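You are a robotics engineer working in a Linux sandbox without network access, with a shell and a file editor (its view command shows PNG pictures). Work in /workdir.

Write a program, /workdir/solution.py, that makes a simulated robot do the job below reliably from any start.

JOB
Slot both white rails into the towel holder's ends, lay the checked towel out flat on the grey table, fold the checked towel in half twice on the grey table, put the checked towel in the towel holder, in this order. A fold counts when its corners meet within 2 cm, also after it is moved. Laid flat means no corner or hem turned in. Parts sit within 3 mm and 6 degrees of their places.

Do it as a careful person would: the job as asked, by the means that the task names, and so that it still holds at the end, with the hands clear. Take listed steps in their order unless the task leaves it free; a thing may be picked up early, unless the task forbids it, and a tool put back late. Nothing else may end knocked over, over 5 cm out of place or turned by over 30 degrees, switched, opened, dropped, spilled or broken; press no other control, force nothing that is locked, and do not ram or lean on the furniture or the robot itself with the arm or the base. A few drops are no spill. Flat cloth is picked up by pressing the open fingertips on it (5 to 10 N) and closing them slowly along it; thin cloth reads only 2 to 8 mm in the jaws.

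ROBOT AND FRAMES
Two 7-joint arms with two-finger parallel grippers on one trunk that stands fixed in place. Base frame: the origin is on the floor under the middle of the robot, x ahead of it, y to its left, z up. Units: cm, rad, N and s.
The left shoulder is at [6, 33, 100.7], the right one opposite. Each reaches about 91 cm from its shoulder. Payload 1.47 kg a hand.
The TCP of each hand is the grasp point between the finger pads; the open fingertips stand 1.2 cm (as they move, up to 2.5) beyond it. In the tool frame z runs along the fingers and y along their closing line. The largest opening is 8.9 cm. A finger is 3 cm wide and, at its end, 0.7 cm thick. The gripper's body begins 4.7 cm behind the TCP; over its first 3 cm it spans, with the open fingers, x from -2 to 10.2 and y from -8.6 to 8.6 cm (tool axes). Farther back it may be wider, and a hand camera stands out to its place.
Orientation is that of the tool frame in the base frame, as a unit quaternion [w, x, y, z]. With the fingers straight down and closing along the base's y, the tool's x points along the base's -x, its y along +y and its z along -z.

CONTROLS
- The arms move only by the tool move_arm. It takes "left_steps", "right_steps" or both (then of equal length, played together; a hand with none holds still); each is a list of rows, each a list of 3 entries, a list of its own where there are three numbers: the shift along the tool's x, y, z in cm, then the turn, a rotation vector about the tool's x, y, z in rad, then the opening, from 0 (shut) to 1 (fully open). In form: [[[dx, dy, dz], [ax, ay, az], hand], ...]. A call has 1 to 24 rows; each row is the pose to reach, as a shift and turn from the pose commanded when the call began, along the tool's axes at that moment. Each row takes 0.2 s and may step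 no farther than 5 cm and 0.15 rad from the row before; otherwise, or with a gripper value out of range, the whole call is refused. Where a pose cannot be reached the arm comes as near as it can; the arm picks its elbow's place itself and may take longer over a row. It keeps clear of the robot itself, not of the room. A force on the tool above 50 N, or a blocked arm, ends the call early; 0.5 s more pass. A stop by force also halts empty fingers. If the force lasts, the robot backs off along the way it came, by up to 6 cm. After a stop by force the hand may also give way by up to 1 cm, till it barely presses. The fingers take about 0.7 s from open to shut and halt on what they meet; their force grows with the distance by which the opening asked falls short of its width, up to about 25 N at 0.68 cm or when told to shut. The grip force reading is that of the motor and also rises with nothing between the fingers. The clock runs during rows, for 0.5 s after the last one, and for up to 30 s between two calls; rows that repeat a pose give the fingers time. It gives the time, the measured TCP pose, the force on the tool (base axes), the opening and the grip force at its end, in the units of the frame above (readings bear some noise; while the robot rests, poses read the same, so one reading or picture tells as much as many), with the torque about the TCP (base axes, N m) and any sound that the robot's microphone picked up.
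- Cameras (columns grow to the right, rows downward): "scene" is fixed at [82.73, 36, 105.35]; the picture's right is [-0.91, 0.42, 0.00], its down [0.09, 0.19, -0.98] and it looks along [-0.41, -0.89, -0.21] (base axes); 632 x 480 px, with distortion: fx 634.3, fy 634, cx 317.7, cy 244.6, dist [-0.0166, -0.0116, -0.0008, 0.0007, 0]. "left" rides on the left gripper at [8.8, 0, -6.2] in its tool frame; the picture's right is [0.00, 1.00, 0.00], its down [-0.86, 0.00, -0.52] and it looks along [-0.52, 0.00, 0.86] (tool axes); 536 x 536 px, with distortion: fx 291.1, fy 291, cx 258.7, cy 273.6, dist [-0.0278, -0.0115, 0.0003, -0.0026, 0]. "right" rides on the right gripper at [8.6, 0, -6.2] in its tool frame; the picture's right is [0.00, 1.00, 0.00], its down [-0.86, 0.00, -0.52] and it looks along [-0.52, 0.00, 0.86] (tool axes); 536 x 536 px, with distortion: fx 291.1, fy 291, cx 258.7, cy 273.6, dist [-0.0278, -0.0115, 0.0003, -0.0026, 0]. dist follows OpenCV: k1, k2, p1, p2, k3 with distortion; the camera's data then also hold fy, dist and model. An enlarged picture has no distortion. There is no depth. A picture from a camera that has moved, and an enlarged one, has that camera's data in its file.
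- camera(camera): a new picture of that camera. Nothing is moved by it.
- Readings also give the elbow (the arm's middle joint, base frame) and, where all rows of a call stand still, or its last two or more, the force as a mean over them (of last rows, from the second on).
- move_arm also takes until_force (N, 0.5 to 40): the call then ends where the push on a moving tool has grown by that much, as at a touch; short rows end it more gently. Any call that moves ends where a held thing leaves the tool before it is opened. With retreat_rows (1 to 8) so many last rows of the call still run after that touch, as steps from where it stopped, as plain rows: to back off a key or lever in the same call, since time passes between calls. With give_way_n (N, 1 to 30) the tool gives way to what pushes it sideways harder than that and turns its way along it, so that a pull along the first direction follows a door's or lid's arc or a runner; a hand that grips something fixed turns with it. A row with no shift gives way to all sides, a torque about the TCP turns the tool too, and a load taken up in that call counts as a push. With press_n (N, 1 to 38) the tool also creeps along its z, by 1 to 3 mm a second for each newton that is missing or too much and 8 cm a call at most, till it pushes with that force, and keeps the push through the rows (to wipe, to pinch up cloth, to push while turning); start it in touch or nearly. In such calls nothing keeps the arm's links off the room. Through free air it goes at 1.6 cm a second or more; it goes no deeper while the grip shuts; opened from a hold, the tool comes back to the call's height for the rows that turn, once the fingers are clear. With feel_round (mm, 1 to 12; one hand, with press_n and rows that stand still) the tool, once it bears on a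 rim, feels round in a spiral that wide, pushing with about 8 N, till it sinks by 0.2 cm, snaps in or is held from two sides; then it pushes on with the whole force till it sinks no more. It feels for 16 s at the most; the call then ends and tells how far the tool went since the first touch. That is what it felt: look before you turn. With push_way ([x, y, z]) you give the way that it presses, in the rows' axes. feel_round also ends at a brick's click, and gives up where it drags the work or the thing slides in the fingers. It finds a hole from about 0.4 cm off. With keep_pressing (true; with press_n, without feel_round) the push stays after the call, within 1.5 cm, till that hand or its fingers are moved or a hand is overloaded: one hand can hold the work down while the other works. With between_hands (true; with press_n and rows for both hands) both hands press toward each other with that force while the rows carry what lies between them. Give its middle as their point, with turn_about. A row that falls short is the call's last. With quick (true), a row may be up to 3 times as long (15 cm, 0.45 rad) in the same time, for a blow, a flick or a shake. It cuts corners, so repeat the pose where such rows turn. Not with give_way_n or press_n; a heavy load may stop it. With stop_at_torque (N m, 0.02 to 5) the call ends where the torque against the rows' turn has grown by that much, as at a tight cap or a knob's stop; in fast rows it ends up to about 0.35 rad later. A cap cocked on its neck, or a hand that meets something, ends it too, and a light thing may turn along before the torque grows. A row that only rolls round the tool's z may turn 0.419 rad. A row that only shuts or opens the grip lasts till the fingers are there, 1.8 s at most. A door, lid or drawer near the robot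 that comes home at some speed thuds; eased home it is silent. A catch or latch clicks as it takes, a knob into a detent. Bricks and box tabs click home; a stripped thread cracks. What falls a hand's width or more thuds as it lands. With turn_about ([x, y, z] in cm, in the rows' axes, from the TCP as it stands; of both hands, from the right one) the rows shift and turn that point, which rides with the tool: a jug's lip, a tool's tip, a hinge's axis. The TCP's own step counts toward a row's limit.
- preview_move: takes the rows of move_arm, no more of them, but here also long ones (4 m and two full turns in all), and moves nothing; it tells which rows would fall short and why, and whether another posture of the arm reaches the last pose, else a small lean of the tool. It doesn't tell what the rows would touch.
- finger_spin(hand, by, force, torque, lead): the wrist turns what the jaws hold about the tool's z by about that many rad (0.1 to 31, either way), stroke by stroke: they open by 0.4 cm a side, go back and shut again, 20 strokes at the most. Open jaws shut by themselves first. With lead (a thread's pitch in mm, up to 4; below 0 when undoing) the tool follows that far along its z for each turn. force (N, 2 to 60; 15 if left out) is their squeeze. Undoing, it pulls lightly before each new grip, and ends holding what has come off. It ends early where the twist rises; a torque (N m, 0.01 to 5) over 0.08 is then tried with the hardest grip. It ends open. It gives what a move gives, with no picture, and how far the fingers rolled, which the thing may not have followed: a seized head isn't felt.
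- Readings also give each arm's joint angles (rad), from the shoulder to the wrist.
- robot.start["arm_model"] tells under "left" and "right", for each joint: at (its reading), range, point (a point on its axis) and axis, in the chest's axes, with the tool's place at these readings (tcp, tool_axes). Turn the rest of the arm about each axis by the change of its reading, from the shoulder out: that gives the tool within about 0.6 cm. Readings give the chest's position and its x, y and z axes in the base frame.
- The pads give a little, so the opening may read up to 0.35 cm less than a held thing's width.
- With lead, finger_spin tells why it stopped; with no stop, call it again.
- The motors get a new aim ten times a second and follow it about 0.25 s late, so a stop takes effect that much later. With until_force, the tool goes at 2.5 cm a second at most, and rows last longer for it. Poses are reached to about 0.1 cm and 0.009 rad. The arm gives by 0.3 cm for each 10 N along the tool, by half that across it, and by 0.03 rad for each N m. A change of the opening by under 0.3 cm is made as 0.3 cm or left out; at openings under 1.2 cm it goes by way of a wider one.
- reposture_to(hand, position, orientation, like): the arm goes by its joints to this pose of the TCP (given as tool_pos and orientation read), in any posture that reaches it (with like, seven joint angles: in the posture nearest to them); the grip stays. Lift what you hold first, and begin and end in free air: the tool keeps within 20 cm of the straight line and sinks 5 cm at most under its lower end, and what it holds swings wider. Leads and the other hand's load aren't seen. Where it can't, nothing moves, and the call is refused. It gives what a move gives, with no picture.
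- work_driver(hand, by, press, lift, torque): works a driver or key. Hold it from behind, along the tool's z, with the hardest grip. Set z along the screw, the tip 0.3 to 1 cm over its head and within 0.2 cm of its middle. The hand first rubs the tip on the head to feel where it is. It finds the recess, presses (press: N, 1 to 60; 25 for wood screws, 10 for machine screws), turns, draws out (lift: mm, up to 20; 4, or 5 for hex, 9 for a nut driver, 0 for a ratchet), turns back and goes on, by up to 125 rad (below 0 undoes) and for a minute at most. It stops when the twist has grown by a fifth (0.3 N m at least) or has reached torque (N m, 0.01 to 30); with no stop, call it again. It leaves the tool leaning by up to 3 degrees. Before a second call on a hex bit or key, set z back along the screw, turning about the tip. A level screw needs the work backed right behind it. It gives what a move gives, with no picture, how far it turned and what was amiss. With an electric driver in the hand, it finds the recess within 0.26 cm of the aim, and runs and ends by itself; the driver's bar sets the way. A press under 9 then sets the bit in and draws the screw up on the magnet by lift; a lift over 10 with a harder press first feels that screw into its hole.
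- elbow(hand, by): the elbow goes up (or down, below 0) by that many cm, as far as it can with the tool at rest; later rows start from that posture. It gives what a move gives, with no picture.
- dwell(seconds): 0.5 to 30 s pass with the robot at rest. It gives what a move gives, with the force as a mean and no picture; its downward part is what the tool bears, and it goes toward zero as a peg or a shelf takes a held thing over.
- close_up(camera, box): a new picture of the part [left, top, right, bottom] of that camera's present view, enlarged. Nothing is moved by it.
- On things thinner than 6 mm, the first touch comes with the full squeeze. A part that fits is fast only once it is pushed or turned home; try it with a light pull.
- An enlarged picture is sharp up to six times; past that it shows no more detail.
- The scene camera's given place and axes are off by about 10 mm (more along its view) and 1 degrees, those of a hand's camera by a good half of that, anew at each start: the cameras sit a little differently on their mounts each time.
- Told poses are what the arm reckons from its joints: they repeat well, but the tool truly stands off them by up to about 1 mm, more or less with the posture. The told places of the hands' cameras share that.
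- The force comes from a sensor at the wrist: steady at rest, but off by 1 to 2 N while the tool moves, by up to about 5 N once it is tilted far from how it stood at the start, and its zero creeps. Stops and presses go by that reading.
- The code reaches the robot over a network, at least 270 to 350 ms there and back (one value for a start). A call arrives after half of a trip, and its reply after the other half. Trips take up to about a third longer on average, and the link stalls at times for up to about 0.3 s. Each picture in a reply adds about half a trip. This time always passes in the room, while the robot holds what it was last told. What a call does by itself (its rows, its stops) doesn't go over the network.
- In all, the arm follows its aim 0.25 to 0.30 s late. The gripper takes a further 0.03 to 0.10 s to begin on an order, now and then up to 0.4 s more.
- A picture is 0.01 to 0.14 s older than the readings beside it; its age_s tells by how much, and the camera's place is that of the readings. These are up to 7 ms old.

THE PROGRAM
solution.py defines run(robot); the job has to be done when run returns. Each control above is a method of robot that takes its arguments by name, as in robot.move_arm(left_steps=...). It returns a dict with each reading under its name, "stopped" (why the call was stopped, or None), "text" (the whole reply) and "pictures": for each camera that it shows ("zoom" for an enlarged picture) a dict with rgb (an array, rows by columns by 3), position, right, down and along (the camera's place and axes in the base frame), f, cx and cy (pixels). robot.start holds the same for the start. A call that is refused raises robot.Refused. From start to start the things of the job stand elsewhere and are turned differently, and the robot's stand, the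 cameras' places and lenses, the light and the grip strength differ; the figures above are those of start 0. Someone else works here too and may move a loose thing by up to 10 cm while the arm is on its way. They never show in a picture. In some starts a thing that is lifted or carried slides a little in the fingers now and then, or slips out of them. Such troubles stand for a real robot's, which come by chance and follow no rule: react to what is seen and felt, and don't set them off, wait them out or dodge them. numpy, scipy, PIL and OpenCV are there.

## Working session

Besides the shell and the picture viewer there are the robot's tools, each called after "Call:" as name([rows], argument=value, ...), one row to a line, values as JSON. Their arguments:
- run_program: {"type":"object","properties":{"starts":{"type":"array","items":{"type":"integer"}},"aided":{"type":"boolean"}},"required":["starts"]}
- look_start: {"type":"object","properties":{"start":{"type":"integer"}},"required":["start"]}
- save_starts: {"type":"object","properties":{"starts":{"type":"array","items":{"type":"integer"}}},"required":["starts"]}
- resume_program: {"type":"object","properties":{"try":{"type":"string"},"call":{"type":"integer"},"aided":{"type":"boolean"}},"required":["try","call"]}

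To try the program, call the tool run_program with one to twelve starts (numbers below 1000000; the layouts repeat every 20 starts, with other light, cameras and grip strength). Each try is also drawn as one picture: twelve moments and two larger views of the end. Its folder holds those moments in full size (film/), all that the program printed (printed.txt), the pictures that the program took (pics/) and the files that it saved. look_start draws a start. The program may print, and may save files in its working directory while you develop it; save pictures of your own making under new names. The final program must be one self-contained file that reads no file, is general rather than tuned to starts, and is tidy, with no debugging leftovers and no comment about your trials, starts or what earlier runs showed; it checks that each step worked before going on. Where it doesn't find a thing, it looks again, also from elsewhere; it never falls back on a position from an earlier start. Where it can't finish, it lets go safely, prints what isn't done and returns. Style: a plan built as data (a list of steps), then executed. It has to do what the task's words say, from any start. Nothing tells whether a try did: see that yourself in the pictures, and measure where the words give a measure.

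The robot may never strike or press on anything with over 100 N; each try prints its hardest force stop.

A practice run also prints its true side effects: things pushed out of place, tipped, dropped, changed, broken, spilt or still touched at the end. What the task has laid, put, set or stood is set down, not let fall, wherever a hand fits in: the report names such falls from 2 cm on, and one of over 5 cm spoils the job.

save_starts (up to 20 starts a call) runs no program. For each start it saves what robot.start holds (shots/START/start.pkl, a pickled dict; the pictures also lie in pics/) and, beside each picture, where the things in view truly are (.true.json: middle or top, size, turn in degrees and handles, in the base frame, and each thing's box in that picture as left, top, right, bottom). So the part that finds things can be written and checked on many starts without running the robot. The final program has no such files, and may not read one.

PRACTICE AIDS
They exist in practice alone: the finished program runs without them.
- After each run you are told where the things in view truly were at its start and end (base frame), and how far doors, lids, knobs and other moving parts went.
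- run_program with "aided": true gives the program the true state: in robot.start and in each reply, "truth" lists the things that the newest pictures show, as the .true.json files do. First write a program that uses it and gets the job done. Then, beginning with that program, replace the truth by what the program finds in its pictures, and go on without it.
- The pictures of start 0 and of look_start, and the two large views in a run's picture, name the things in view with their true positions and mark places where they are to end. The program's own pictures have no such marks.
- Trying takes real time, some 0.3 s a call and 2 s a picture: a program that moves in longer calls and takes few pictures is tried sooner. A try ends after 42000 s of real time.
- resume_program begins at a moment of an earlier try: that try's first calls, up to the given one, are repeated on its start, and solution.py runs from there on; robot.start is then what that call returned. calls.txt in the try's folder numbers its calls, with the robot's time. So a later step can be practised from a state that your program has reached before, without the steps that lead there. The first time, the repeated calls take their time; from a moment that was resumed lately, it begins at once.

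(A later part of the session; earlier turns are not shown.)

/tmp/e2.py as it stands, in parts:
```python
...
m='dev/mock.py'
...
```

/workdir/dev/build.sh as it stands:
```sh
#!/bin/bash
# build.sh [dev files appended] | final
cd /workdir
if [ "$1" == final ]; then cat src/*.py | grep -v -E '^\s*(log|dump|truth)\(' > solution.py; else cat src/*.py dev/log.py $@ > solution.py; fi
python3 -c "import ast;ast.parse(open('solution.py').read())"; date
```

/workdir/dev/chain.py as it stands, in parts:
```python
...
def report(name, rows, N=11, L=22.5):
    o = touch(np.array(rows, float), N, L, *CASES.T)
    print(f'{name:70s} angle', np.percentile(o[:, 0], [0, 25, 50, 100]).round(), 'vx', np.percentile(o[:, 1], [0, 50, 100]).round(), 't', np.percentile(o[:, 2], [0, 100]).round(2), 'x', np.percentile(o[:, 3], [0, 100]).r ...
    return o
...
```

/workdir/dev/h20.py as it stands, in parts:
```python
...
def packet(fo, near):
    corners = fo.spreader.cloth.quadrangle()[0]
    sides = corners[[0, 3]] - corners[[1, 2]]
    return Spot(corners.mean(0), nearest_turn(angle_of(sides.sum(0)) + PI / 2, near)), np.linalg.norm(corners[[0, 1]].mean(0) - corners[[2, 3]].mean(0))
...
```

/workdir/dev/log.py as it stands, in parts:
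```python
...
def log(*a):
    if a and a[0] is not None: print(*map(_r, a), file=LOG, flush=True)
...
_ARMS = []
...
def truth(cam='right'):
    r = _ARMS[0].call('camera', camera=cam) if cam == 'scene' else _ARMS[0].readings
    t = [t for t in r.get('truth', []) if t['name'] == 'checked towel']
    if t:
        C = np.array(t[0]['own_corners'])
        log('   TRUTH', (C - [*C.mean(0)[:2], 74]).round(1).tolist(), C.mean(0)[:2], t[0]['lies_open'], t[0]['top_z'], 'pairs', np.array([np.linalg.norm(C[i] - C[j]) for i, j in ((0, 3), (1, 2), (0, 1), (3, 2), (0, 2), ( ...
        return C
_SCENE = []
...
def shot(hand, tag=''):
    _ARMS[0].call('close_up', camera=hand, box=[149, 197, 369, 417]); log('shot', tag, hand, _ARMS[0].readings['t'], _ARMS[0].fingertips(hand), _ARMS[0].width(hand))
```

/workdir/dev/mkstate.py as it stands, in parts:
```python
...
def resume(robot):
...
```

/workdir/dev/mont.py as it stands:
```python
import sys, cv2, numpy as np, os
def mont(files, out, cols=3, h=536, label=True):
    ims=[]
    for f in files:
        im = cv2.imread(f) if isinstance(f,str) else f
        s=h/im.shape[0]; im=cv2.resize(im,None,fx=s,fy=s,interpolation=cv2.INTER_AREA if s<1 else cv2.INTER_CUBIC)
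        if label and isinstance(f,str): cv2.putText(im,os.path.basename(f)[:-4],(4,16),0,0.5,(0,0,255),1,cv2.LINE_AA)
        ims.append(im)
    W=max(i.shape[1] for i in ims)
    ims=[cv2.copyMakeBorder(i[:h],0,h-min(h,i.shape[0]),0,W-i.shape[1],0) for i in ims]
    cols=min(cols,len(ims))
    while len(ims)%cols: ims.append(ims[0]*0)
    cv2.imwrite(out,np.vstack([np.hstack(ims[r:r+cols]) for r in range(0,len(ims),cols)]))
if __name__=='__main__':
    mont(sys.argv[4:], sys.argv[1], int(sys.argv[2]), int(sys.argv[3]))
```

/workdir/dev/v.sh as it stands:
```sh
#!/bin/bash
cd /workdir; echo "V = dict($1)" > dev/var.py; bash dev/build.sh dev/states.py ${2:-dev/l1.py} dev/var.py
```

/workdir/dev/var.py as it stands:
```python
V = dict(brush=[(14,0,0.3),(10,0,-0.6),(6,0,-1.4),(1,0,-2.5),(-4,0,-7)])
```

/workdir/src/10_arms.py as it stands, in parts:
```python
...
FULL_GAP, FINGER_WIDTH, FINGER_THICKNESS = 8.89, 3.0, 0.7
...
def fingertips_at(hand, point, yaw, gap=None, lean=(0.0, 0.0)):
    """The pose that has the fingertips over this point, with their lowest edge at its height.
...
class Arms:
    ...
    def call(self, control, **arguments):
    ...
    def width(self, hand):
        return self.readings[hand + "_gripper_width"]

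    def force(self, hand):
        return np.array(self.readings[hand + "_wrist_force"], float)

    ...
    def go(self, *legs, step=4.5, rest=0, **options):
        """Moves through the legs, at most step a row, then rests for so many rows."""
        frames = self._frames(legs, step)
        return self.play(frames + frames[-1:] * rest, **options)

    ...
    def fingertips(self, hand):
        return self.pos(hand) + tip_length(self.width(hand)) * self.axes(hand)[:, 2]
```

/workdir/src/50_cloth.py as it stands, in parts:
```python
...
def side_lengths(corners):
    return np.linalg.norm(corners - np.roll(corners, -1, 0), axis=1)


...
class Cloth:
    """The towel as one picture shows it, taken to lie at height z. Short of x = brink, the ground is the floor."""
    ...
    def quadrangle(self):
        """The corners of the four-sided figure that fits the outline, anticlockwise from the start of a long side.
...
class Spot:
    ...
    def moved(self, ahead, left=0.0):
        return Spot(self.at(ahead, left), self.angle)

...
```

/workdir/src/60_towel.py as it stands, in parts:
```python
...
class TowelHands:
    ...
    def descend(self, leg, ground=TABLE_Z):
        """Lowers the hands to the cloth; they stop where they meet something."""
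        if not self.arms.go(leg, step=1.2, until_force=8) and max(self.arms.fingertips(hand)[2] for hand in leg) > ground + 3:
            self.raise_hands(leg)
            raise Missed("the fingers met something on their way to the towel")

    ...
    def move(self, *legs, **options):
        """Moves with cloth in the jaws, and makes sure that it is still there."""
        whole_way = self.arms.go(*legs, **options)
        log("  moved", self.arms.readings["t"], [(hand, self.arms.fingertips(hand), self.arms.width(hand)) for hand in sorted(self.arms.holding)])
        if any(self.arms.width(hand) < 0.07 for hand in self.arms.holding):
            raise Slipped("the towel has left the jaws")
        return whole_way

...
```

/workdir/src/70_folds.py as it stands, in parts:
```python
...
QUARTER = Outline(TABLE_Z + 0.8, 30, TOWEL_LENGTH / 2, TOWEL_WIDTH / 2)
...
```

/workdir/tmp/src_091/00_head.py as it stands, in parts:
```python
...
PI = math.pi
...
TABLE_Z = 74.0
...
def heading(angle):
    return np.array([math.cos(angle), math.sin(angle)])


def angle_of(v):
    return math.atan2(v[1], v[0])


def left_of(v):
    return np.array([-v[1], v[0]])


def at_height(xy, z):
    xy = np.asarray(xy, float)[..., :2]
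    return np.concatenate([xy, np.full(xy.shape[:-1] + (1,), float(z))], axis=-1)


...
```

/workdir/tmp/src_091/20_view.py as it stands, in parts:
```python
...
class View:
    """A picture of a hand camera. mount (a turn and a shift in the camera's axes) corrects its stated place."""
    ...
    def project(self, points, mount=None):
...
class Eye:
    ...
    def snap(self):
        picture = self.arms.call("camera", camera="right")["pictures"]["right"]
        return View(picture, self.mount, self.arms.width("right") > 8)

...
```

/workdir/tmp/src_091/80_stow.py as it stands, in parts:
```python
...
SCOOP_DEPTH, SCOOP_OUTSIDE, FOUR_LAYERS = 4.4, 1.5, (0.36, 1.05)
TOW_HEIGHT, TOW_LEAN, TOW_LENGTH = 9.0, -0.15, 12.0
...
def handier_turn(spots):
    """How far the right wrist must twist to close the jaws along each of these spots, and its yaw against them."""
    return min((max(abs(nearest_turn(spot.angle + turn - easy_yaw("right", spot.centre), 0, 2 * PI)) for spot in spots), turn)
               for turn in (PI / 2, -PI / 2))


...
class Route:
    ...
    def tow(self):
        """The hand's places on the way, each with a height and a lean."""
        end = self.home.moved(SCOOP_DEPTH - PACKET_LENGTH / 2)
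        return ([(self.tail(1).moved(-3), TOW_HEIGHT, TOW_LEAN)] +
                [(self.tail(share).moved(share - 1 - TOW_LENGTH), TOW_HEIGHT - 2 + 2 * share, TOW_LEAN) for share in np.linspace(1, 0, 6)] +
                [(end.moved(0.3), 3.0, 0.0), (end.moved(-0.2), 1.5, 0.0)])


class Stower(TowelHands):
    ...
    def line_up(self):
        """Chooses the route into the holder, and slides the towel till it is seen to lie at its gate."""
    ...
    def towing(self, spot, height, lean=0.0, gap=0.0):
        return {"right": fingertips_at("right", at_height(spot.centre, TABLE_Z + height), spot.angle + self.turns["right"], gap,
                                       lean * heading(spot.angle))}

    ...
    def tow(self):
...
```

```bash
cd /workdir/dev; cat > c2.py <<'EOF'
from chain import *
for rows in ([(0, 1.2), (-11, -5), (-26, -18)],
             [(-10, 4), (-5, 4), (0, 3), (-12, -1), (-21, -12), (-27.5, -19)],
             [(-10, 3), (-5, 3), (0, 3), (-13, -1.5), (-22, -11), (-27.5, -19)],
             [(-14, 3), (-7, 3), (0, 3), (-13, -1.5), (-22, -11), (-27.5, -19)],
             [(-14, 3), (-7, 3), (0, 3), (-13, -2.5), (-22, -11), (-27.5, -19)],
             [(-14, 3), (-7, 3), (0, 3), (-13, 0), (-22, -11), (-27.5, -19)],
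             [(-14, 3), (-7, 3), (0, 3), (-13, 1), (-22, -10), (-27.5, -19)],
             [(-14, 3), (-7, 3), (0, 3), (-8.6, 0), (-16, -4.6), (-22, -11), (-27.5, -19)],
             [(-14, 3), (-7, 3), (0, 3), (-6.5, 0.75), (-13, -1.5), (-17.5, -6), (-22, -11), (-27.5, -19)],
             [(-14, 3), (-7, 3), (0, 3), (-8.6, 1), (-16, -3.6), (-22, -11), (-27.5, -19)],
             ): report(str(rows), rows)
EOF
python3 c2.py; cd ..; python3 - <<'EOF'
import re,glob
for d in sorted(glob.glob('runs/09[34]_*')):
    L=open(d+'/log.txt').read().splitlines()
    calls=[l.split() for l in open(d+'/calls.txt') if re.match(r'\d+ ',l)]
    for i,l in enumerate(L):
        if l.startswith('STEP fold it in half again'):
            t=float(l.split()[-1]); 
            cs=[(float(c[1]),c[3]) for c in calls if t<float(c[1])<t+40 and c[3]!='preview_move']
            cam=[k for k,c in enumerate(cs) if c[1]=='camera']
            if len(cam)>3: print(d, [round(cs[k-1][0]-cs[k-2][0],1) for k in cam[2:4]], [x for x in L[i:i+20] if x.startswith('landing')][:1])
EOF
```

```text
[(0, 1.2), (-11, -5), (-26, -18)]                                      angle [-0. -0.  0. 10.] vx [-1. -0.  5.] t [0.08 0.25] x [-0.  0.]
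[(-10, 4), (-5, 4), (0, 3), (-12, -1), (-21, -12), (-27.5, -19)]       angle [35. 39. 50. 73.] vx [-99. -61. -24.] t [0.77 0.85] x [-3. -0.]
[(-10, 3), (-5, 3), (0, 3), (-13, -1.5), (-22, -11), (-27.5, -19)]     angle [36. 41. 52. 76.] vx [-109.  -71.  -32.] t [0.77 0.86] x [-5. -1.]
[(-14, 3), (-7, 3), (0, 3), (-13, -1.5), (-22, -11), (-27.5, -19)]     angle [39. 44. 55. 81.] vx [-118.  -76.  -37.] t [0.79 0.87] x [-5. -1.]
[(-14, 3), (-7, 3), (0, 3), (-13, -2.5), (-22, -11), (-27.5, -19)]     angle [39. 45. 56. 82.] vx [-117.  -75.  -30.] t [0.77 0.87] x [-5. -0.]
[(-14, 3), (-7, 3), (0, 3), (-13, 0), (-22, -11), (-27.5, -19)]        angle [38. 43. 54. 81.] vx [-120.  -79.  -43.] t [0.81 0.88] x [-6. -2.]
[(-14, 3), (-7, 3), (0, 3), (-13, 1), (-22, -10), (-27.5, -19)]        angle [36. 41. 52. 79.] vx [-126.  -84.  -50.] t [0.83 0.9 ] x [-7. -2.]
[(-14, 3), (-7, 3), (0, 3), (-8.6, 0), (-16, -4.6), (-22, -11), (-27.5, -19)] angle [22. 28. 34. 50.] vx [-143.  -82.  -42.] t [0.82 0.92] x [-4. -1.]
[(-14, 3), (-7, 3), (0, 3), (-6.5, 0.75), (-13, -1.5), (-17.5, -6), (-22, -11), (-27.5, -19)] angle [ 3. 15. 18. 31.] vx [-156.  -85.  -48.] t [0.85 0.98] x [-8. -3.]
[(-14, 3), (-7, 3), (0, 3), (-8.6, 1), (-16, -3.6), (-22, -11), (-27.5, -19)] angle [17. 25. 30. 45.] vx [-153.  -88.  -50.] t [0.84 0.94] x [-6. -2.]
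runs/094_start312 [1.4, 3.3] ['landing [59.    2.57] -4.0 1.4']
runs/094_start312 [1.3, 3.3] ['landing [59.    2.57] -4.0 1.4']
runs/094_start313 [1.5, 4.2] ['landing [ 54.   -25.54] 0.0 1.4']
runs/094_start314 [1.3, 3.7] ['landing [59.    2.41] -4.0 1.4']
runs/094_start315 [1.3, 3.4] ['landing [56.   -4.73] -4.0 1.4']
runs/094_start316 [1.5, 3.3] ['landing [56.   -3.24] -8.0 1.4']
runs/094_start317 [1.3, 3.7] ['landing [56.   -8.18] 0.0 1.4']
runs/094_start318 [1.2, 3.3] ['landing [56.   -5.06] -4.0 1.4']
runs/094_start319 [1.2, 4.0] ['landing [56.   -2.58] -8.0 1.4']
runs/094_start320 [1.2, 3.2] ['landing [ 56.  -11.5] 0.0 1.4']
runs/094_start321 [1.4, 3.3] ['landing [ 56.   -17.44] 0.0 1.4']
runs/094_start322 [1.5, 3.8] ['landing [ 56.   -12.86] 0.0 1.4']
runs/094_start323 [1.3, 3.1] ['landing [55.   -9.23] -4.0 1.4']
```

```bash
cd /workdir; python3 - <<'EOF'
import re,glob
for d in sorted(glob.glob('runs/09[34]_*')):
    calls=[l.split() for l in open(d+'/calls.txt') if re.match(r'\d+ ',l)]
    print(d,[round(float(calls[k-1][1])-float(calls[k-2][1]),1) for k,c in enumerate(calls) if c[3]=='dwell'])
EOF
cat dev/l1.py
```

```text
runs/093_start302 [5.4, 3.7, 4.6, 5.4]
runs/094_start312 [4.5, 3.4, 4.5, 5.0, 4.6, 4.5, 3.6, 4.7, 4.9, 4.4, 5.3, 5.3, 5.0, 6.3]
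runs/094_start313 [4.6, 3.4, 4.9, 5.3, 5.9, 3.5, 4.7, 4.5, 4.9, 5.4, 4.7, 5.1, 3.5, 4.8]
runs/094_start314 [4.5, 3.6, 5.4, 5.6, 5.3]
runs/094_start315 [4.5, 3.5, 4.5, 4.6, 4.5, 4.8, 4.4, 4.7, 3.6, 4.6, 3.4, 4.7]
runs/094_start316 [4.5, 3.4, 4.7, 5.2]
runs/094_start317 [4.7, 3.5, 4.4, 4.5]
runs/094_start318 [4.5, 3.6, 5.2, 4.6]
runs/094_start319 [4.5, 3.5, 4.6, 4.7]
runs/094_start320 [4.4, 3.4, 4.5, 4.6, 4.5, 4.7, 4.5, 5.1, 4.7, 3.9, 4.6]
runs/094_start321 [4.6, 3.4, 4.6, 4.6, 4.5, 4.5, 5.3, 4.5, 5.2, 3.6, 4.5, 4.5, 4.5, 4.5]
runs/094_start322 [4.5, 3.7, 4.4, 4.5, 4.4, 5.8, 3.4, 5.3, 4.4, 4.2, 5.5]
runs/094_start323 [4.5, 4.2, 5.2, 4.6]
def shot(hand, tag=''):
    r = _ARMS[0].call('close_up', camera=hand, box=[149, 197, 369, 417]); log('shot', tag, hand, _ARMS[0].readings['t'], _ARMS[0].fingertips(hand), _ARMS[0].width(hand))
def ridge(fo, hand, place, gap, ease=0.0, up=0.9, press=PRESS, reopen=None, pics=False):
    arms = fo.arms; places = {hand: place}
    if not press:
        arms.go(fo.over(places, TABLE_Z + 5, gap)); arms.go(fo.over(places, TABLE_Z + up, gap), step=1.5, rest=1)
        if pics: shot(hand, 'down')
        arms.go(*[fo.over(places, TABLE_Z + up, g) for g in (*np.linspace(gap, 1.4, 7)[1:], 0.0, 0.0)])
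    elif ease:
        fo.touch_down(places, gap)
        fo.work_jaws(places, [gap, *np.linspace(gap, ease, 5)], press_n=press)
        log('phase1', arms.fingertips(hand), arms.width(hand), arms.force(hand))
        if pics: shot(hand, 'p1')
        pos, axes = arms.pos(hand) + [0, 0, up], arms.axes(hand)
        first, ease = ease, reopen or ease
        if pics:
            arms.play([{hand: (pos, axes, g)} for g in (first, first, ease, ease)]); shot(hand, 'up'); pos, axes = arms.pos(hand), arms.axes(hand)
        arms.play([{hand: (pos, axes, g)} for g in (ease, *np.linspace(ease, 1.4, 4), 0.0)])
    else:
        fo.touch_down(places, gap)
        fo.work_jaws(places, [gap, *np.linspace(gap, 1.4, 6), 0.0], press_n=press)
    log('pinch', hand, arms.readings['t'], arms.fingertips(hand), arms.width(hand), arms.force(hand))
    if pics: shot(hand, 'shut')
    arms.holding.add(hand)
def run(robot):
    global HEM_INSET
    n, plan, arms, eye, work, sp, fo, so = resume(robot)
    log('VARIANT', V)
    HEM_INSET = V.get('inset', 1.8); lift = V.get('lift', 4)
    view = eye.snap(); sp.cloth = Cloth(view, sp.where, sp.table.edge, HALF.ground); truth()
    places = fo.find_crease(SECOND_FOLD)
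    point, yaw = places['right']
    ridge(fo, 'right', places['right'], *V.get('right', (5.2, 3.2)))
    span = 2 * fo.half - 3
    lifted = fo.crease.at(0, span - math.sqrt(span**2 - lift**2) - fo.half)
    if lift: fo.move(fo.over({'right': (lifted, yaw)}, TABLE_Z + 0.3 + lift, 0.0), step=1.4)
    left = (places['left'][0] + V.get('shift', 0) * heading(fo.crease.angle), places['left'][1])
    ridge(fo, 'left', left, *V['left'], pics=True)
    for more in V.get('again', ()):
        arms.holding.discard('left'); fo.half += more / 2; fo.crease = fo.crease.moved(0, more / 2); z = TABLE_Z + V['left'][2]; g = V['left'][0]
        new = (left[0] + more * left_of(heading(fo.crease.angle)), left[1])
        arms.go(fo.over({'left': left}, z + .1, 2), fo.over({'left': left}, z + .3, g), fo.over({'left': left}, z + 1, g), fo.over({'left': new}, z + 1, g), fo.over({'left': new}, z, g), rest=1); shot('left', 'slid')
        left = new
        arms.go(*[fo.over({'left': left}, z, k) for k in (*np.linspace(g, 1.4, 7)[1:], 0.0, 0.0)]); arms.holding.add('left'); shot('left', 'again')
    fo.move({'left': arms.shifted('left', np.array([0, 0, 1.6]))}, step=1.0, rest=1)
    shot('left', 'test lift')
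    truth('scene')
    if min(arms.width(h) for h in HANDS) > 0.3:
        with contextlib.suppress(Trouble):
            arms.park = lambda *a: None
            fo.fold(SECOND_FOLD)
```

```bash
cd /workdir/dev; cat > c2.py <<'EOF'
from chain import *
def slow(rows, v):
    rows = np.array(rows, float); T = np.r_[0, np.cumsum(np.maximum(0.2, np.linalg.norm(np.diff(rows, axis=0), axis=1) / v))]
    t = np.arange(0, T[-1] + .2, .2); return np.c_[np.interp(t, T, rows[:, 0]), np.interp(t, T, rows[:, 1])]
def pre(a, n, h): return [(-a * (1 - abs(k % 4 - 2) / 2), h) for k in range(-n, 1)]
for name, rows in dict(
    A=pre(10, 6, 2) + [(-6, -1), (-11, -5), (-16, -10), (-22, -15)],
    B=pre(10, 4, 2) + [(-6, -1), (-11, -5), (-16, -10), (-22, -15)],
    C=pre(12, 4, 2) + [(-6, -1), (-11, -5), (-16, -10), (-22, -15)],
    D=pre(10, 4, 2) + [(-8, -2), (-15, -8), (-22, -15)],
    E=pre(10, 4, 2) + [(-10, -2), (-18, -10), (-25, -17)],
    F=pre(12, 2, 2) + [(-10, -2), (-18, -10), (-25, -17)],
    G=pre(10, 4, 3) + [(-9, -2), (-16, -9), (-23, -16)],
    H=pre(10, 6, 3) + [(-9, -2), (-16, -9), (-23, -16)],
    ).items():
    for v in (30, 45, 70): report(f'{name} v{v}', slow(rows, v))
EOF
python3 c2.py | sed 's/  */ /g'
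```

```text
A v30 angle [22. 29. 36. 58.] vx [-167. -74. -4.] t [1.58 1.74] x [-0. 3.]
A v45 angle [24. 32. 38. 63.] vx [-159. -73. 4.] t [1.56 1.73] x [0. 3.]
A v70 angle [24. 32. 38. 63.] vx [-159. -73. 4.] t [1.56 1.73] x [0. 3.]
B v30 angle [21. 25. 34. 50.] vx [-131. -60. 5.] t [1.16 1.31] x [-0. 3.]
B v45 angle [21. 28. 36. 54.] vx [-129. -59. 20.] t [1.14 1.3 ] x [-0. 3.]
B v70 angle [21. 28. 36. 54.] vx [-129. -59. 20.] t [1.14 1.3 ] x [-0. 3.]
C v30 angle [23. 28. 36. 55.] vx [-151. -70. -7.] t [1.18 1.33] x [-0. 3.]
C v45 angle [25. 31. 39. 58.] vx [-146. -68. 0.] t [1.17 1.32] x [0. 3.]
C v70 angle [25. 31. 39. 58.] vx [-146. -68. 0.] t [1.17 1.32] x [0. 3.]
D v30 angle [21. 25. 33. 49.] vx [-135. -63. -0.] t [1.17 1.32] x [-1. 3.]
D v45 angle [-0. 37. 45. 65.] vx [-119. -56. 48.] t [1.03 1.28] x [-2. 3.]
D v70 angle [-0. 37. 45. 66.] vx [-118. -56. 48.] t [1.03 1.28] x [-2. 3.]
E v30 angle [17. 24. 29. 44.] vx [-152. -74. -24.] t [1.22 1.34] x [-2. 1.]
E v45 angle [29. 35. 44. 64.] vx [-128. -66. 1.] t [1.15 1.29] x [-1. 2.]
E v70 angle [ 4. 42. 51. 76.] vx [-120. -63. 47.] t [1.06 1.28] x [-2. 2.]
F v30 angle [15. 22. 25. 39.] vx [-115. -60. -19.] t [0.8 0.92] x [-3. 1.]
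F v45 angle [25. 31. 41. 58.] vx [-105. -55. 10.] t [0.73 0.87] x [-1. 2.]
F v70 angle [ 9. 38. 48. 68.] vx [-99. -55. 38.] t [0.67 0.85] x [-1. 2.]
G v30 angle [17. 23. 29. 44.] vx [-146. -72. -25.] t [1.21 1.34] x [-2. 2.]
G v45 angle [29. 35. 43. 64.] vx [-124. -62. -2.] t [1.16 1.29] x [-0. 3.]
G v70 angle [29. 39. 48. 70.] vx [-119. -61. 9.] t [1.14 1.28] x [-0. 3.]
H v30 angle [18. 25. 31. 52.] vx [-182. -84. -29.] t [1.63 1.76] x [-2. 2.]
H v45 angle [30. 38. 46. 75.] vx [-147. -74. -8.] t [1.57 1.72] x [-1. 3.]
H v70 angle [33. 42. 51. 82.] vx [-137. -73. 1.] t [1.56 1.71] x [-1. 3.]
```

```bash
cd /workdir; for s in 312 319; do grep -n -E "STEP (see that the second|slide|gather|draw|see that it)|^route|^scoop|at gate|stow force" runs/094_start$s/log.txt | head -14 | cut -c1-220; done; grep -E " (59[0-9]|6[0-2][0-9])\.[0-9]" runs/094_start312/calls.txt | tr '\n' ';'; grep -n -A3 "STEP see that the second" runs/094_start312/log.txt | head -5 | cut -c1-250; sed -n 75,146p src/20_view.py
```

```text
176:STEP see that the second fold meets 593.9
180:STEP slide the folded towel up to the holder 599.3
181:route [ 48.18 -33.49] 10.43 0.85 [73.81 -7.04] 2.25
182:at gate? [0.63, 18.6] 0.45
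187:at gate? [0.07, 0.13] 0.01
188:STEP gather its closed edge 617.1
189:scooping [ 69.76 -14.01  74.37] 1.19 [-3.  -3.   6.2] [0.11 0.19]
191:scoop [ 69.84 -13.77  74.51] 0.63
193:STEP draw it into the holder 630.9
199:stow force [-0.2  2.2  8.4]
201:STEP see that it lies folded in the holder 649.1
206:STEP see that it lies folded in the holder 656.5
452:STEP see that the second fold meets 1634.2
456:STEP slide the folded towel up to the holder 1639.6
176:STEP see that the second fold meets 592.7
180:STEP slide the folded towel up to the holder 599.9
181:route [ 46.7  -40.29] 140.81 -0.75 [34.5  -5.35] 1.69
182:at gate? [0.44, -21.09] -0.27
187:at gate? [0.09, -0.21] -0.01
188:STEP gather its closed edge 619.5
189:scooping [ 35.75 -13.12  74.31] 1.32 [ 0.  -3.8  6.8] [-0.03  0.22]
191:scoop [ 35.85 -12.76  74.65] 0.24
195:scooping [ 35.37 -10.72  74.3 ] 1.36 [ 0.8 -3.6  6.1] [-0.02  0.22]
197:scoop [ 35.35 -10.59  74.23] 0.99
199:STEP draw it into the holder 658.6
205:stow force [ 0.3 -1.1  2.4]
207:STEP see that it lies folded in the holder 676.8
215 590.6 s reposture_to;216 593.9 s move_arm;217 594.3 s camera;218 599.3 s move_arm;219 599.7 s camera;220 603.6 s move_arm;221 607.7 s move_arm;222 609.4 s move_arm;223 612.7 s move_arm;224 614.4 s move_arm;225 617.1 s move_arm;226 617.5 s camera;227 620.6 s move_arm;228 625.0 s move_arm;229 629.1 s move_arm;230 629.5 s close_up;176:STEP see that the second fold meets 593.9
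177-cloth [58.16  3.13] 407.72 [0.2, 0.3, 0.6, 0.8]
178-folded [23.7  16.59 23.46 17.51] 0.74 [24.07, 17.68] [50.49 15.64 48.89 -8.01 65.42 -9.38 67.92 13.94]
179-   TRUTH [[-0.4, 0.2, 1.2], [-0.6, 0.2, 0.1], [0.4, 0.3, 0.2], [0.5, -0.8, 0.4]] [67.07 14.07] 0.27 76.1 pairs [1.6 1.  1.1 1.1 1.3 1.5]
--
    @staticmethod
    def aim_at(target, distance, yaw):
        """A pose that has the target amid the clear part of the picture, as steeply as the arm can."""
        for slant in np.arange(0.0, 1.0, 0.05):
            lean = -CLEAR_TILT * heading(yaw) + slant * outward("right", target)
            axes = orientation(yaw, lean)
            pos = np.asarray(target) - axes @ (distance * CLEAR_WAY + LENS)
            if stretch("right", pos, axes) <= WRIST_RANGE:
                break
        return Aim(pos, yaw, FULL_GAP, lean)

    def look(self, target, distance, yaw=PI / 2):
        """A picture of the target, from as near to the chosen pose as the arm comes."""
        leg = {"right": self.aim_at(at_height(target, TABLE_Z), distance, yaw)}
        try:
            self.arms.go(leg, rest=1)
        except OutOfReach:
            self.arms.park(["right"])
            with contextlib.suppress(OutOfReach):
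                self.arms.go(leg, rest=1)
        return self.snap()


class Chart:
    """A square grid over the table, for pictures redrawn as if from straight above. Rows run along x."""

    def __init__(self, centre, half, cell):
        self.cell = cell
        self.origin = np.asarray(centre, float)[:2] - half
        self.size = int(2 * half / cell) + 1
        self.points = self.origin + cell * np.moveaxis(np.indices((self.size, self.size)), 0, -1)

    def draw(self, view, z=TABLE_Z):
        return view.tones(at_height(self.points, z))

    def place(self, pixels):
        """Table coordinates of OpenCV points."""
        return self.origin + self.cell * np.asarray(pixels, float)[..., ::-1]

    def pixel(self, points):
        return ((np.asarray(points, float)[..., :2] - self.origin) / self.cell)[..., ::-1]

    def disc(self, radius):
        size = 2 * max(1, round(radius / self.cell)) + 1
        return cv2.getStructuringElement(cv2.MORPH_ELLIPSE, (size, size))

    def tidy(self, mask, close, clean):
        """The mask with gaps up to one radius closed and specks up to the other removed."""
        mask = cv2.morphologyEx(mask.astype(np.uint8), cv2.MORPH_CLOSE, self.disc(close))
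        return cv2.morphologyEx(mask, cv2.MORPH_OPEN, self.disc(clean)) > 0

    def grown(self, mask, radius):
        return cv2.dilate(mask.astype(np.uint8), self.disc(radius)) > 0

    def patches(self, mask, least_area):
        """The connected parts of a mask, largest first."""
        labels, count = ndimage.label(mask)
        areas = np.bincount(labels.ravel(), minlength=count + 1)[1:] * self.cell**2
        return [labels == k + 1 for k in np.argsort(-areas) if areas[k] >= least_area]

    def box_round(self, mask):
        """Centre, direction of the long side, length and width of the least rectangle round a mask."""
        corners = cv2.boxPoints(cv2.minAreaRect(self.points[mask].astype(np.float32))).astype(float)
        short, long = sorted([corners[1] - corners[0], corners[2] - corners[1]], key=np.linalg.norm)
        return corners.mean(0), angle_of(long), np.linalg.norm(long), np.linalg.norm(short)

    def fill(self, polygon):
        mask = np.zeros((self.size, self.size), np.uint8)
        cv2.fillPoly(mask, [np.int32(np.round(self.pixel(polygon) * 16))], 1, shift=4)
        return mask > 0
```

```bash
cd /workdir; grep -E " (61[5-9]|62[0-3])\.[0-9]" runs/094_start319/calls.txt; python3 dev/mkstate.py 094_start319:619.5 094_start312:617.1; cat > dev/l4.py <<'EOF'
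def side(point, tag, w=70):
    arms = _ARMS[0]
    if not _SCENE: _SCENE.append(View(arms.call('camera', camera='left')['pictures']['left'], np.zeros(6)))
    u, v = _SCENE[0].project(np.asarray(point, float)[None])[0]
    u, v = np.clip(u, w, 535 - w), np.clip(v, w * .75, 535 - w * .75)
    arms.call('close_up', camera='left', box=[int(u - w), int(v - w * .75), int(u + w), int(v + w * .75)])
    log('side', tag, arms.readings['t'], arms.fingertips('right'), arms.width('right'), arms.force('right'))
def run(robot):
    global SCOOP_DEPTH, TOW_HEIGHT, TOW_LENGTH
    n, plan, arms, eye, work, sp, fo, so = resume(robot)
    log('VARIANT', V)
    sp.cloth = Cloth(eye.snap(), sp.where, sp.table.edge, QUARTER.ground); truth()
    so.line_up()
    length = side_lengths(sp.cloth.quadrangle()[0])[::2].mean()
    edge = fo.packet.moved(-length / 2)
    so.turns["right"] = turn = handier_turn([edge] + [spot for spot, _, _ in so.route.tow()])[1]
    log('edge', edge.centre, edge.angle, turn)
    def pose(uo, zo, ui, zi):
        gap = ui - uo
        return {"right": fingertips_at("right", at_height(edge.at((uo + ui) / 2), TABLE_Z + min(zo, zi)), edge.angle + turn, gap, math.atan((zi - zo) / (gap + FINGER_THICKNESS)) * heading(edge.angle))}
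    way = -left_of(heading(edge.angle))
    arms.go({**pose(*np.add(V['start'], [0, 9, 0, 9])), 'left': fingertips_at('left', at_height(edge.at(2) + 19 * way, TABLE_Z + 14), angle_of(way) + PI, FULL_GAP)}, rest=1)
    arms.go({'left': fingertips_at('left', at_height(edge.at(2) + 19 * way, TABLE_Z + 7), angle_of(way) + PI, FULL_GAP)})
    so.descend(pose(*np.add(V['start'], [0, .4, 0, .4])))
    at = at_height(edge.at(2), TABLE_Z + 1)
    for press, *keys in V['phases']:
        arms.go(*[pose(*k) for k in keys], **(dict(press_n=press) if press else {}))
        side(at, keys[-1]); shot('right')
    arms.holding.add('right')
    grip = edge.moved(keys[-1][0])
    so.move(so.towing(grip.moved(-0.3), 3), step=1.2, rest=1); side(at, 'lifted'); truth('scene')
    if 'tow' in V: tow(so, grip)
EOF
bash dev/v.sh "start=(-1.5,0,5.4,.9), phases=[(4,(-1.5,0,5.4,.9),(-1.5,0,5.4,.9),(-1,0,5.4,.9),(-.5,0,5.4,.9),(0,0,5.4,.9),(.5,0,5.4,.9),(1,0,5.4,.9)), (5,(1,0,5.4,.3),(1,0,5.4,.3),(1.3,.2,5.4,.3),(1.3,.4,5.4,.3),(1.6,.6,5.4,.3),(1.6,.8,5.4,.3)), (5,(1.9,.9,5.4,.3),(2.2,1,5.4,.3),(2.5,1,5.4,.3),(2.9,.8,5.4,.3)), (0,(2.9,1.1,5.4,1.1),(2.9,1.1,4.9,1.1),(2.9,1.1,4.3,1.1),(3.3,1.1,3.3,1.1),(3.3,1.1,3.3,1.1))]" dev/l4.py
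```

```text
224 615.8 s move_arm
225 619.5 s move_arm
226 619.9 s camera
227 623.9 s move_arm
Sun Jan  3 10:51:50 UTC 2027
```

Call:
resume_program(try="094_start319", call=225, aided=true)

```text
start 319: the program crashed; ended at 621 s after 3 calls; force stops 0; side effects: none; picture: runs/095_start319/film.png
truly, at the start (base frame, cm): towel holder middle [47.1, -39.7, 76.5], turned -130.0 degrees; white rail middle [49.4, -36.9, 76.9], turned -40.0 degrees; white rail middle [44.8, -42.5, 76.9], turned -40.0 degrees; checked towel middle [51.0, -5.2, 76.3], its own corners [[41.2, -6.8, 74.1], [47.9, -14.6, 74.9], [64.2, 3.3, 74.1], [45.2, -8.6, 78.7]], 18% lying open; grey table top [63.5, -18.0, 74.0], turned 90.0 degrees; towel holder top [47.1, -39.7, 74.8], turned -130.0 degrees; laundry tub middle [58.5, 35.0, 78.2], turned -79.0 degrees
truly, at the end (base frame, cm): towel holder middle [46.8, -40.1, 76.5], turned -130.0 degrees; white rail middle [34.8, -30.2, 76.9], turned 50.0 degrees; white rail middle [58.8, -50.0, 76.9], turned 51.0 degrees; checked towel middle [34.9, -4.6, 74.3], its own corners [[41.1, 7.6, 74.6], [40.4, 7.5, 74.1], [41.6, 7.8, 74.1], [41.9, 6.9, 74.4]], 27% lying open; grey table top [63.5, -18.0, 74.0], turned 90.0 degrees; towel holder top [46.8, -40.1, 74.8], turned -130.0 degrees
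Traceback (most recent call last):
  File "solution.py", line 2349, in run
    arms.go({**pose(*np.add(V['start'], [0, 9, 0, 9])), 'left': fingertips_at('left', at_height(edge.at(2) + 19 * way, TABLE_Z + 14), angle_of(way) + PI, FULL_GAP)}, rest=1)
    ~~~~~~~^^^^^^^^^^^^^^^^^^^^^^^^^^^^^^^^^^^^^^^^^^^^^^^^^^^^^^^^^^^^^^^^^^^^^^^^^^^^^^^^^^^^^^^^^^^^^^^^^^^^^^^^^^^^^^^^^^^^^^^^^^^^^^^^^^^^^^^^^^^^^^^^^^^^^^^^^^^^^^^^^^
  File "solution.py", line 284, in go
    return self.play(frames + frames[-1:] * rest, **options)
           ~~~~~~~~~^^^^^^^^^^^^^^^^^^^^^^^^^^^^^^^^^^^^^^^^
  File "solution.py", line 273, in play
    raise (OutOfReach if "blocked" in stopped else Trouble)(stopped)
<run_path>.OutOfReach: stopped in row 5 (right hand): the arm was blocked (hand on the other arm); the commanded pose is now the measured one
```

```bash
cd /workdir; python3 - <<'EOF'
s=open('dev/l4.py').read()
s=s.replace("""    arms.go({**pose(*np.add(V['start'], [0, 9, 0, 9])), 'left': fingertips_at('left', at_height(edge.at(2) + 19 * way, TABLE_Z + 14), angle_of(way) + PI, FULL_GAP)}, rest=1)
    arms.go({'left': fingertips_at('left', at_height(edge.at(2) + 19 * way, TABLE_Z + 7), angle_of(way) + PI, FULL_GAP)})
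""","""    arms.go(pose(*np.add(V['start'], [0, 5, 0, 5])), rest=1)
    with contextlib.suppress(Trouble):
        arms.go({'left': fingertips_at('left', at_height(edge.at(22) + 21 * way, TABLE_Z + 18), angle_of(way) + PI, FULL_GAP)}, {'left': fingertips_at('left', at_height(edge.at(3) + 21 * way, TABLE_Z + 7), angle_of(way) + PI, FULL_GAP)})
""")
open('dev/l4.py','w').write(s)
EOF
bash dev/build.sh dev/states.py dev/l4.py dev/var.py
```

```text
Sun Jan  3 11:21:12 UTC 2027
```

Call:
resume_program(try="094_start319", call=225, aided=true)

```text
start 319: the program crashed; ended at 668 s after 23 calls; force stops 0; side effects: none; picture: runs/096_start319/film.png
truly, at the start (base frame, cm): towel holder middle [47.1, -39.7, 76.5], turned -130.0 degrees; white rail middle [49.4, -36.9, 76.9], turned -40.0 degrees; white rail middle [44.8, -42.5, 76.9], turned -40.0 degrees; checked towel middle [51.0, -5.2, 76.3], its own corners [[41.2, -6.8, 74.1], [47.9, -14.6, 74.9], [64.2, 3.3, 74.1], [45.2, -8.6, 78.7]], 18% lying open; grey table top [63.5, -18.0, 74.0], turned 90.0 degrees; towel holder top [47.1, -39.7, 74.8], turned -130.0 degrees; laundry tub middle [58.5, 35.0, 78.2], turned -79.0 degrees
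truly, at the end (base frame, cm): towel holder middle [46.8, -40.1, 76.5], turned -130.0 degrees; white rail middle [34.8, -30.2, 76.9], turned 50.0 degrees; white rail middle [58.8, -50.0, 76.9], turned 51.0 degrees; checked towel middle [34.9, -4.6, 74.3], its own corners [[41.1, 7.6, 74.6], [40.4, 7.5, 74.1], [41.6, 7.8, 74.1], [41.9, 6.9, 74.4]], 27% lying open; grey table top [63.5, -18.0, 74.0], turned 90.0 degrees; towel holder top [46.8, -40.1, 74.8], turned -130.0 degrees
Traceback (most recent call last):
  File "solution.py", line 2359, in run
    so.move(so.towing(grip.moved(-0.3), 3), step=1.2, rest=1); side(at, 'lifted'); truth('scene')
    ~~~~~~~^^^^^^^^^^^^^^^^^^^^^^^^^^^^^^^^^^^^^^^^^^^^^^^^^^
  File "solution.py", line 1386, in move
    raise Slipped("the towel has left the jaws")
<run_path>.Slipped: the towel has left the jaws
```

```bash
cd /workdir; cut -c1-200 runs/096_start319/log.txt; ls runs/096_start319/pics | grep png; python3 dev/mont.py tmp/m.png 4 380 runs/096_start319/pics/*zoom*.png
```

```text
VARIANT {'start': (-1.5, 0, 5.4, 0.9), 'phases': [(4, (-1.5, 0, 5.4, 0.9), (-1.5, 0, 5.4, 0.9), (-1, 0, 5.4, 0.9), (-0.5, 0, 5.4, 0.9), (0, 0, 5.4, 0.9), (0.5, 0, 5.4, 0.9), (1, 0, 5.4, 0.9)), (5, (1,
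   TRUTH [[-0.1, 0.2, 0.6], [-0.9, 0.1, 0.1], [0.4, 0.4, 0.1], [0.6, -0.5, 0.4]] [41.25  7.45] 0.27 75.9 pairs [1.1 1.2 0.9 1.  0.7 1.6]
route [ 48.18 -33.49] 10.43 0.85 [73.81 -7.04] 2.25
at gate? [0.07, 0.13] 0.01
edge [ 67.6  -17.38] 1.04 1.57
side [1, 0, 5.4, 0.9] 655.5 [ 69.22 -14.68  74.59] 4.48 [-1.7 -2.2  5. ]
shot  right 655.5 [ 69.22 -14.68  74.59] 4.48
side [1.6, 0.8, 5.4, 0.3] 659.1 [ 69.38 -14.25  74.37] 3.79 [-0.7  0.   3.8]
shot  right 659.1 [ 69.38 -14.25  74.37] 3.79
side [2.9, 0.8, 5.4, 0.3] 661.8 [ 69.69 -13.78  74.27] 2.48 [-0.3  0.3  4.1]
shot  right 661.8 [ 69.69 -13.78  74.27] 2.48
side [3.3, 1.1, 3.3, 1.1] 664.9 [ 69.24 -14.65  74.83] 0.0 [ 0.1 -0.1  0. ]
shot  right 664.9 [ 69.24 -14.65  74.83] 0.0
  moved 667.4 [['right', array([ 69.09, -14.79,  76.98]), 0.0]]
272_right.png
283_left.png
284_zoom.png
285_zoom.png
287_zoom.png
288_zoom.png
290_zoom.png
291_zoom.png
293_zoom.png
294_zoom.png
```

View /workdir/tmp/m.png

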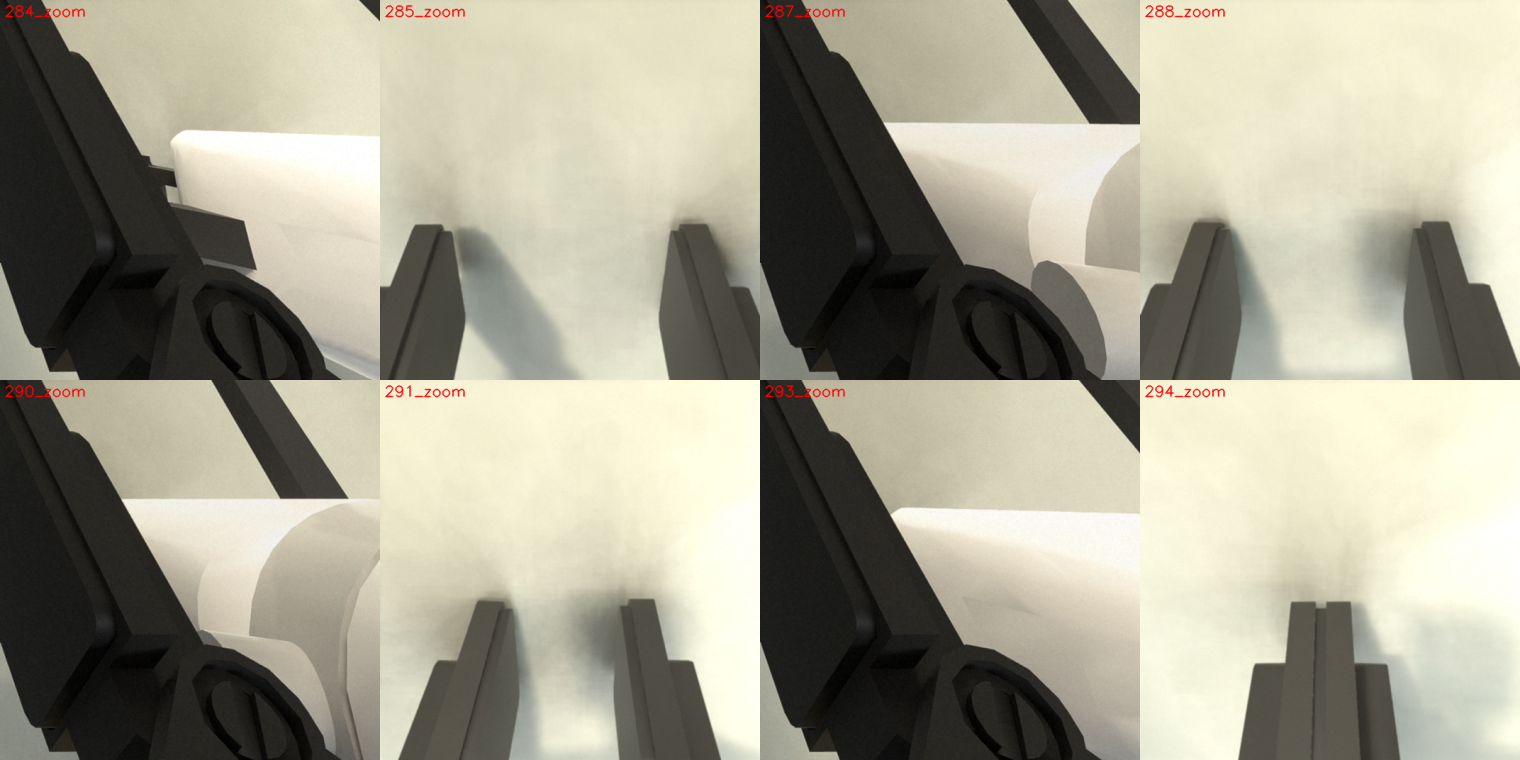

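```bash
cd /workdir; python3 dev/mkstate.py 094_start319:619.5; bash dev/build.sh dev/states.py dev/l4.py dev/var.py
```

```text
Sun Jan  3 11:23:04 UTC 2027
```

Call:
resume_program(try="094_start319", call=225, aided=true)

```text
start 319: the program ran to its end; ended at 639 s after 20 calls; force stops 0; side effects: glass towel is still touched; picture: runs/097_start319/film.png
truly, at the start (base frame, cm): towel holder middle [47.1, -39.7, 76.5], turned -130.0 degrees; white rail middle [49.4, -36.9, 76.9], turned -40.0 degrees; white rail middle [44.8, -42.5, 76.9], turned -40.0 degrees; checked towel middle [51.0, -5.2, 76.3], its own corners [[41.2, -6.8, 74.1], [47.9, -14.6, 74.9], [64.2, 3.3, 74.1], [45.2, -8.6, 78.7]], 18% lying open; grey table top [63.5, -18.0, 74.0], turned 90.0 degrees; towel holder top [47.1, -39.7, 74.8], turned -130.0 degrees; laundry tub middle [58.5, 35.0, 78.2], turned -79.0 degrees
truly, at the end (base frame, cm): towel holder middle [46.8, -40.1, 76.5], turned -130.0 degrees; white rail middle [34.8, -30.2, 76.9], turned 50.0 degrees; white rail middle [58.8, -50.0, 76.9], turned 51.0 degrees; checked towel middle [35.0, -6.2, 75.1], its own corners [[41.4, 5.3, 74.6], [40.5, 5.9, 74.1], [41.7, 6.1, 74.1], [42.1, 4.8, 74.4]], 24% lying open; grey table top [63.5, -18.0, 74.0], turned 90.0 degrees
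```

```bash
cd /workdir; cat > dev/s.sh <<'EOF'
#!/bin/bash
cd /workdir; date; d=$(ls -d runs/*_start* | tail -1); grep -v -E "^(shot|VARIANT)" $d/log.txt | cut -c1-200; python3 dev/mont.py tmp/m.png ${1:-4} ${2:-330} $d/pics/*zoom*.png
EOF
bash dev/s.sh
```

```text
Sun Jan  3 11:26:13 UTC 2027
   TRUTH [[-0.1, 0.2, 0.6], [-0.9, 0.1, 0.1], [0.4, 0.4, 0.1], [0.6, -0.5, 0.4]] [41.25  7.45] 0.27 75.9 pairs [1.1 1.2 0.9 1.  0.7 1.6]
route [ 46.7  -40.29] 140.81 -0.75 [34.5  -5.35] 1.69
at gate? [0.09, -0.21] -0.01
edge [ 36.16 -16.75] 1.7 1.57
side [1, 0, 5.4, 0.9] 625.3 [ 35.78 -13.71  74.62] 4.48 [-0.2 -2.1  3.4]
side [1.6, 0.8, 5.4, 0.3] 628.9 [ 35.7  -13.02  74.7 ] 3.72 [-0.6  0.   6.1]
side [2.9, 0.8, 5.4, 0.3] 631.7 [ 35.69 -12.65  74.65] 2.44 [ 1.  -0.3  5.4]
side [3.3, 1.1, 3.3, 1.1] 635.3 [ 35.69 -13.63  74.9 ] 0.48 [0.1 0.3 2. ]
  moved 637.8 [['right', array([ 35.75, -13.77,  76.94]), 0.48]]
side lifted 637.8 [ 35.75 -13.77  76.94] 0.48 [ 0.1 -0.1 -0.2]
   TRUTH [[-0.0, -0.2, 0.6], [-0.9, 0.4, 0.1], [0.3, 0.6, 0.1], [0.7, -0.7, 0.4]] [41.43  5.52] 0.24 80.1 pairs [0.9 1.2 1.2 1.4 1.  2. ]
```

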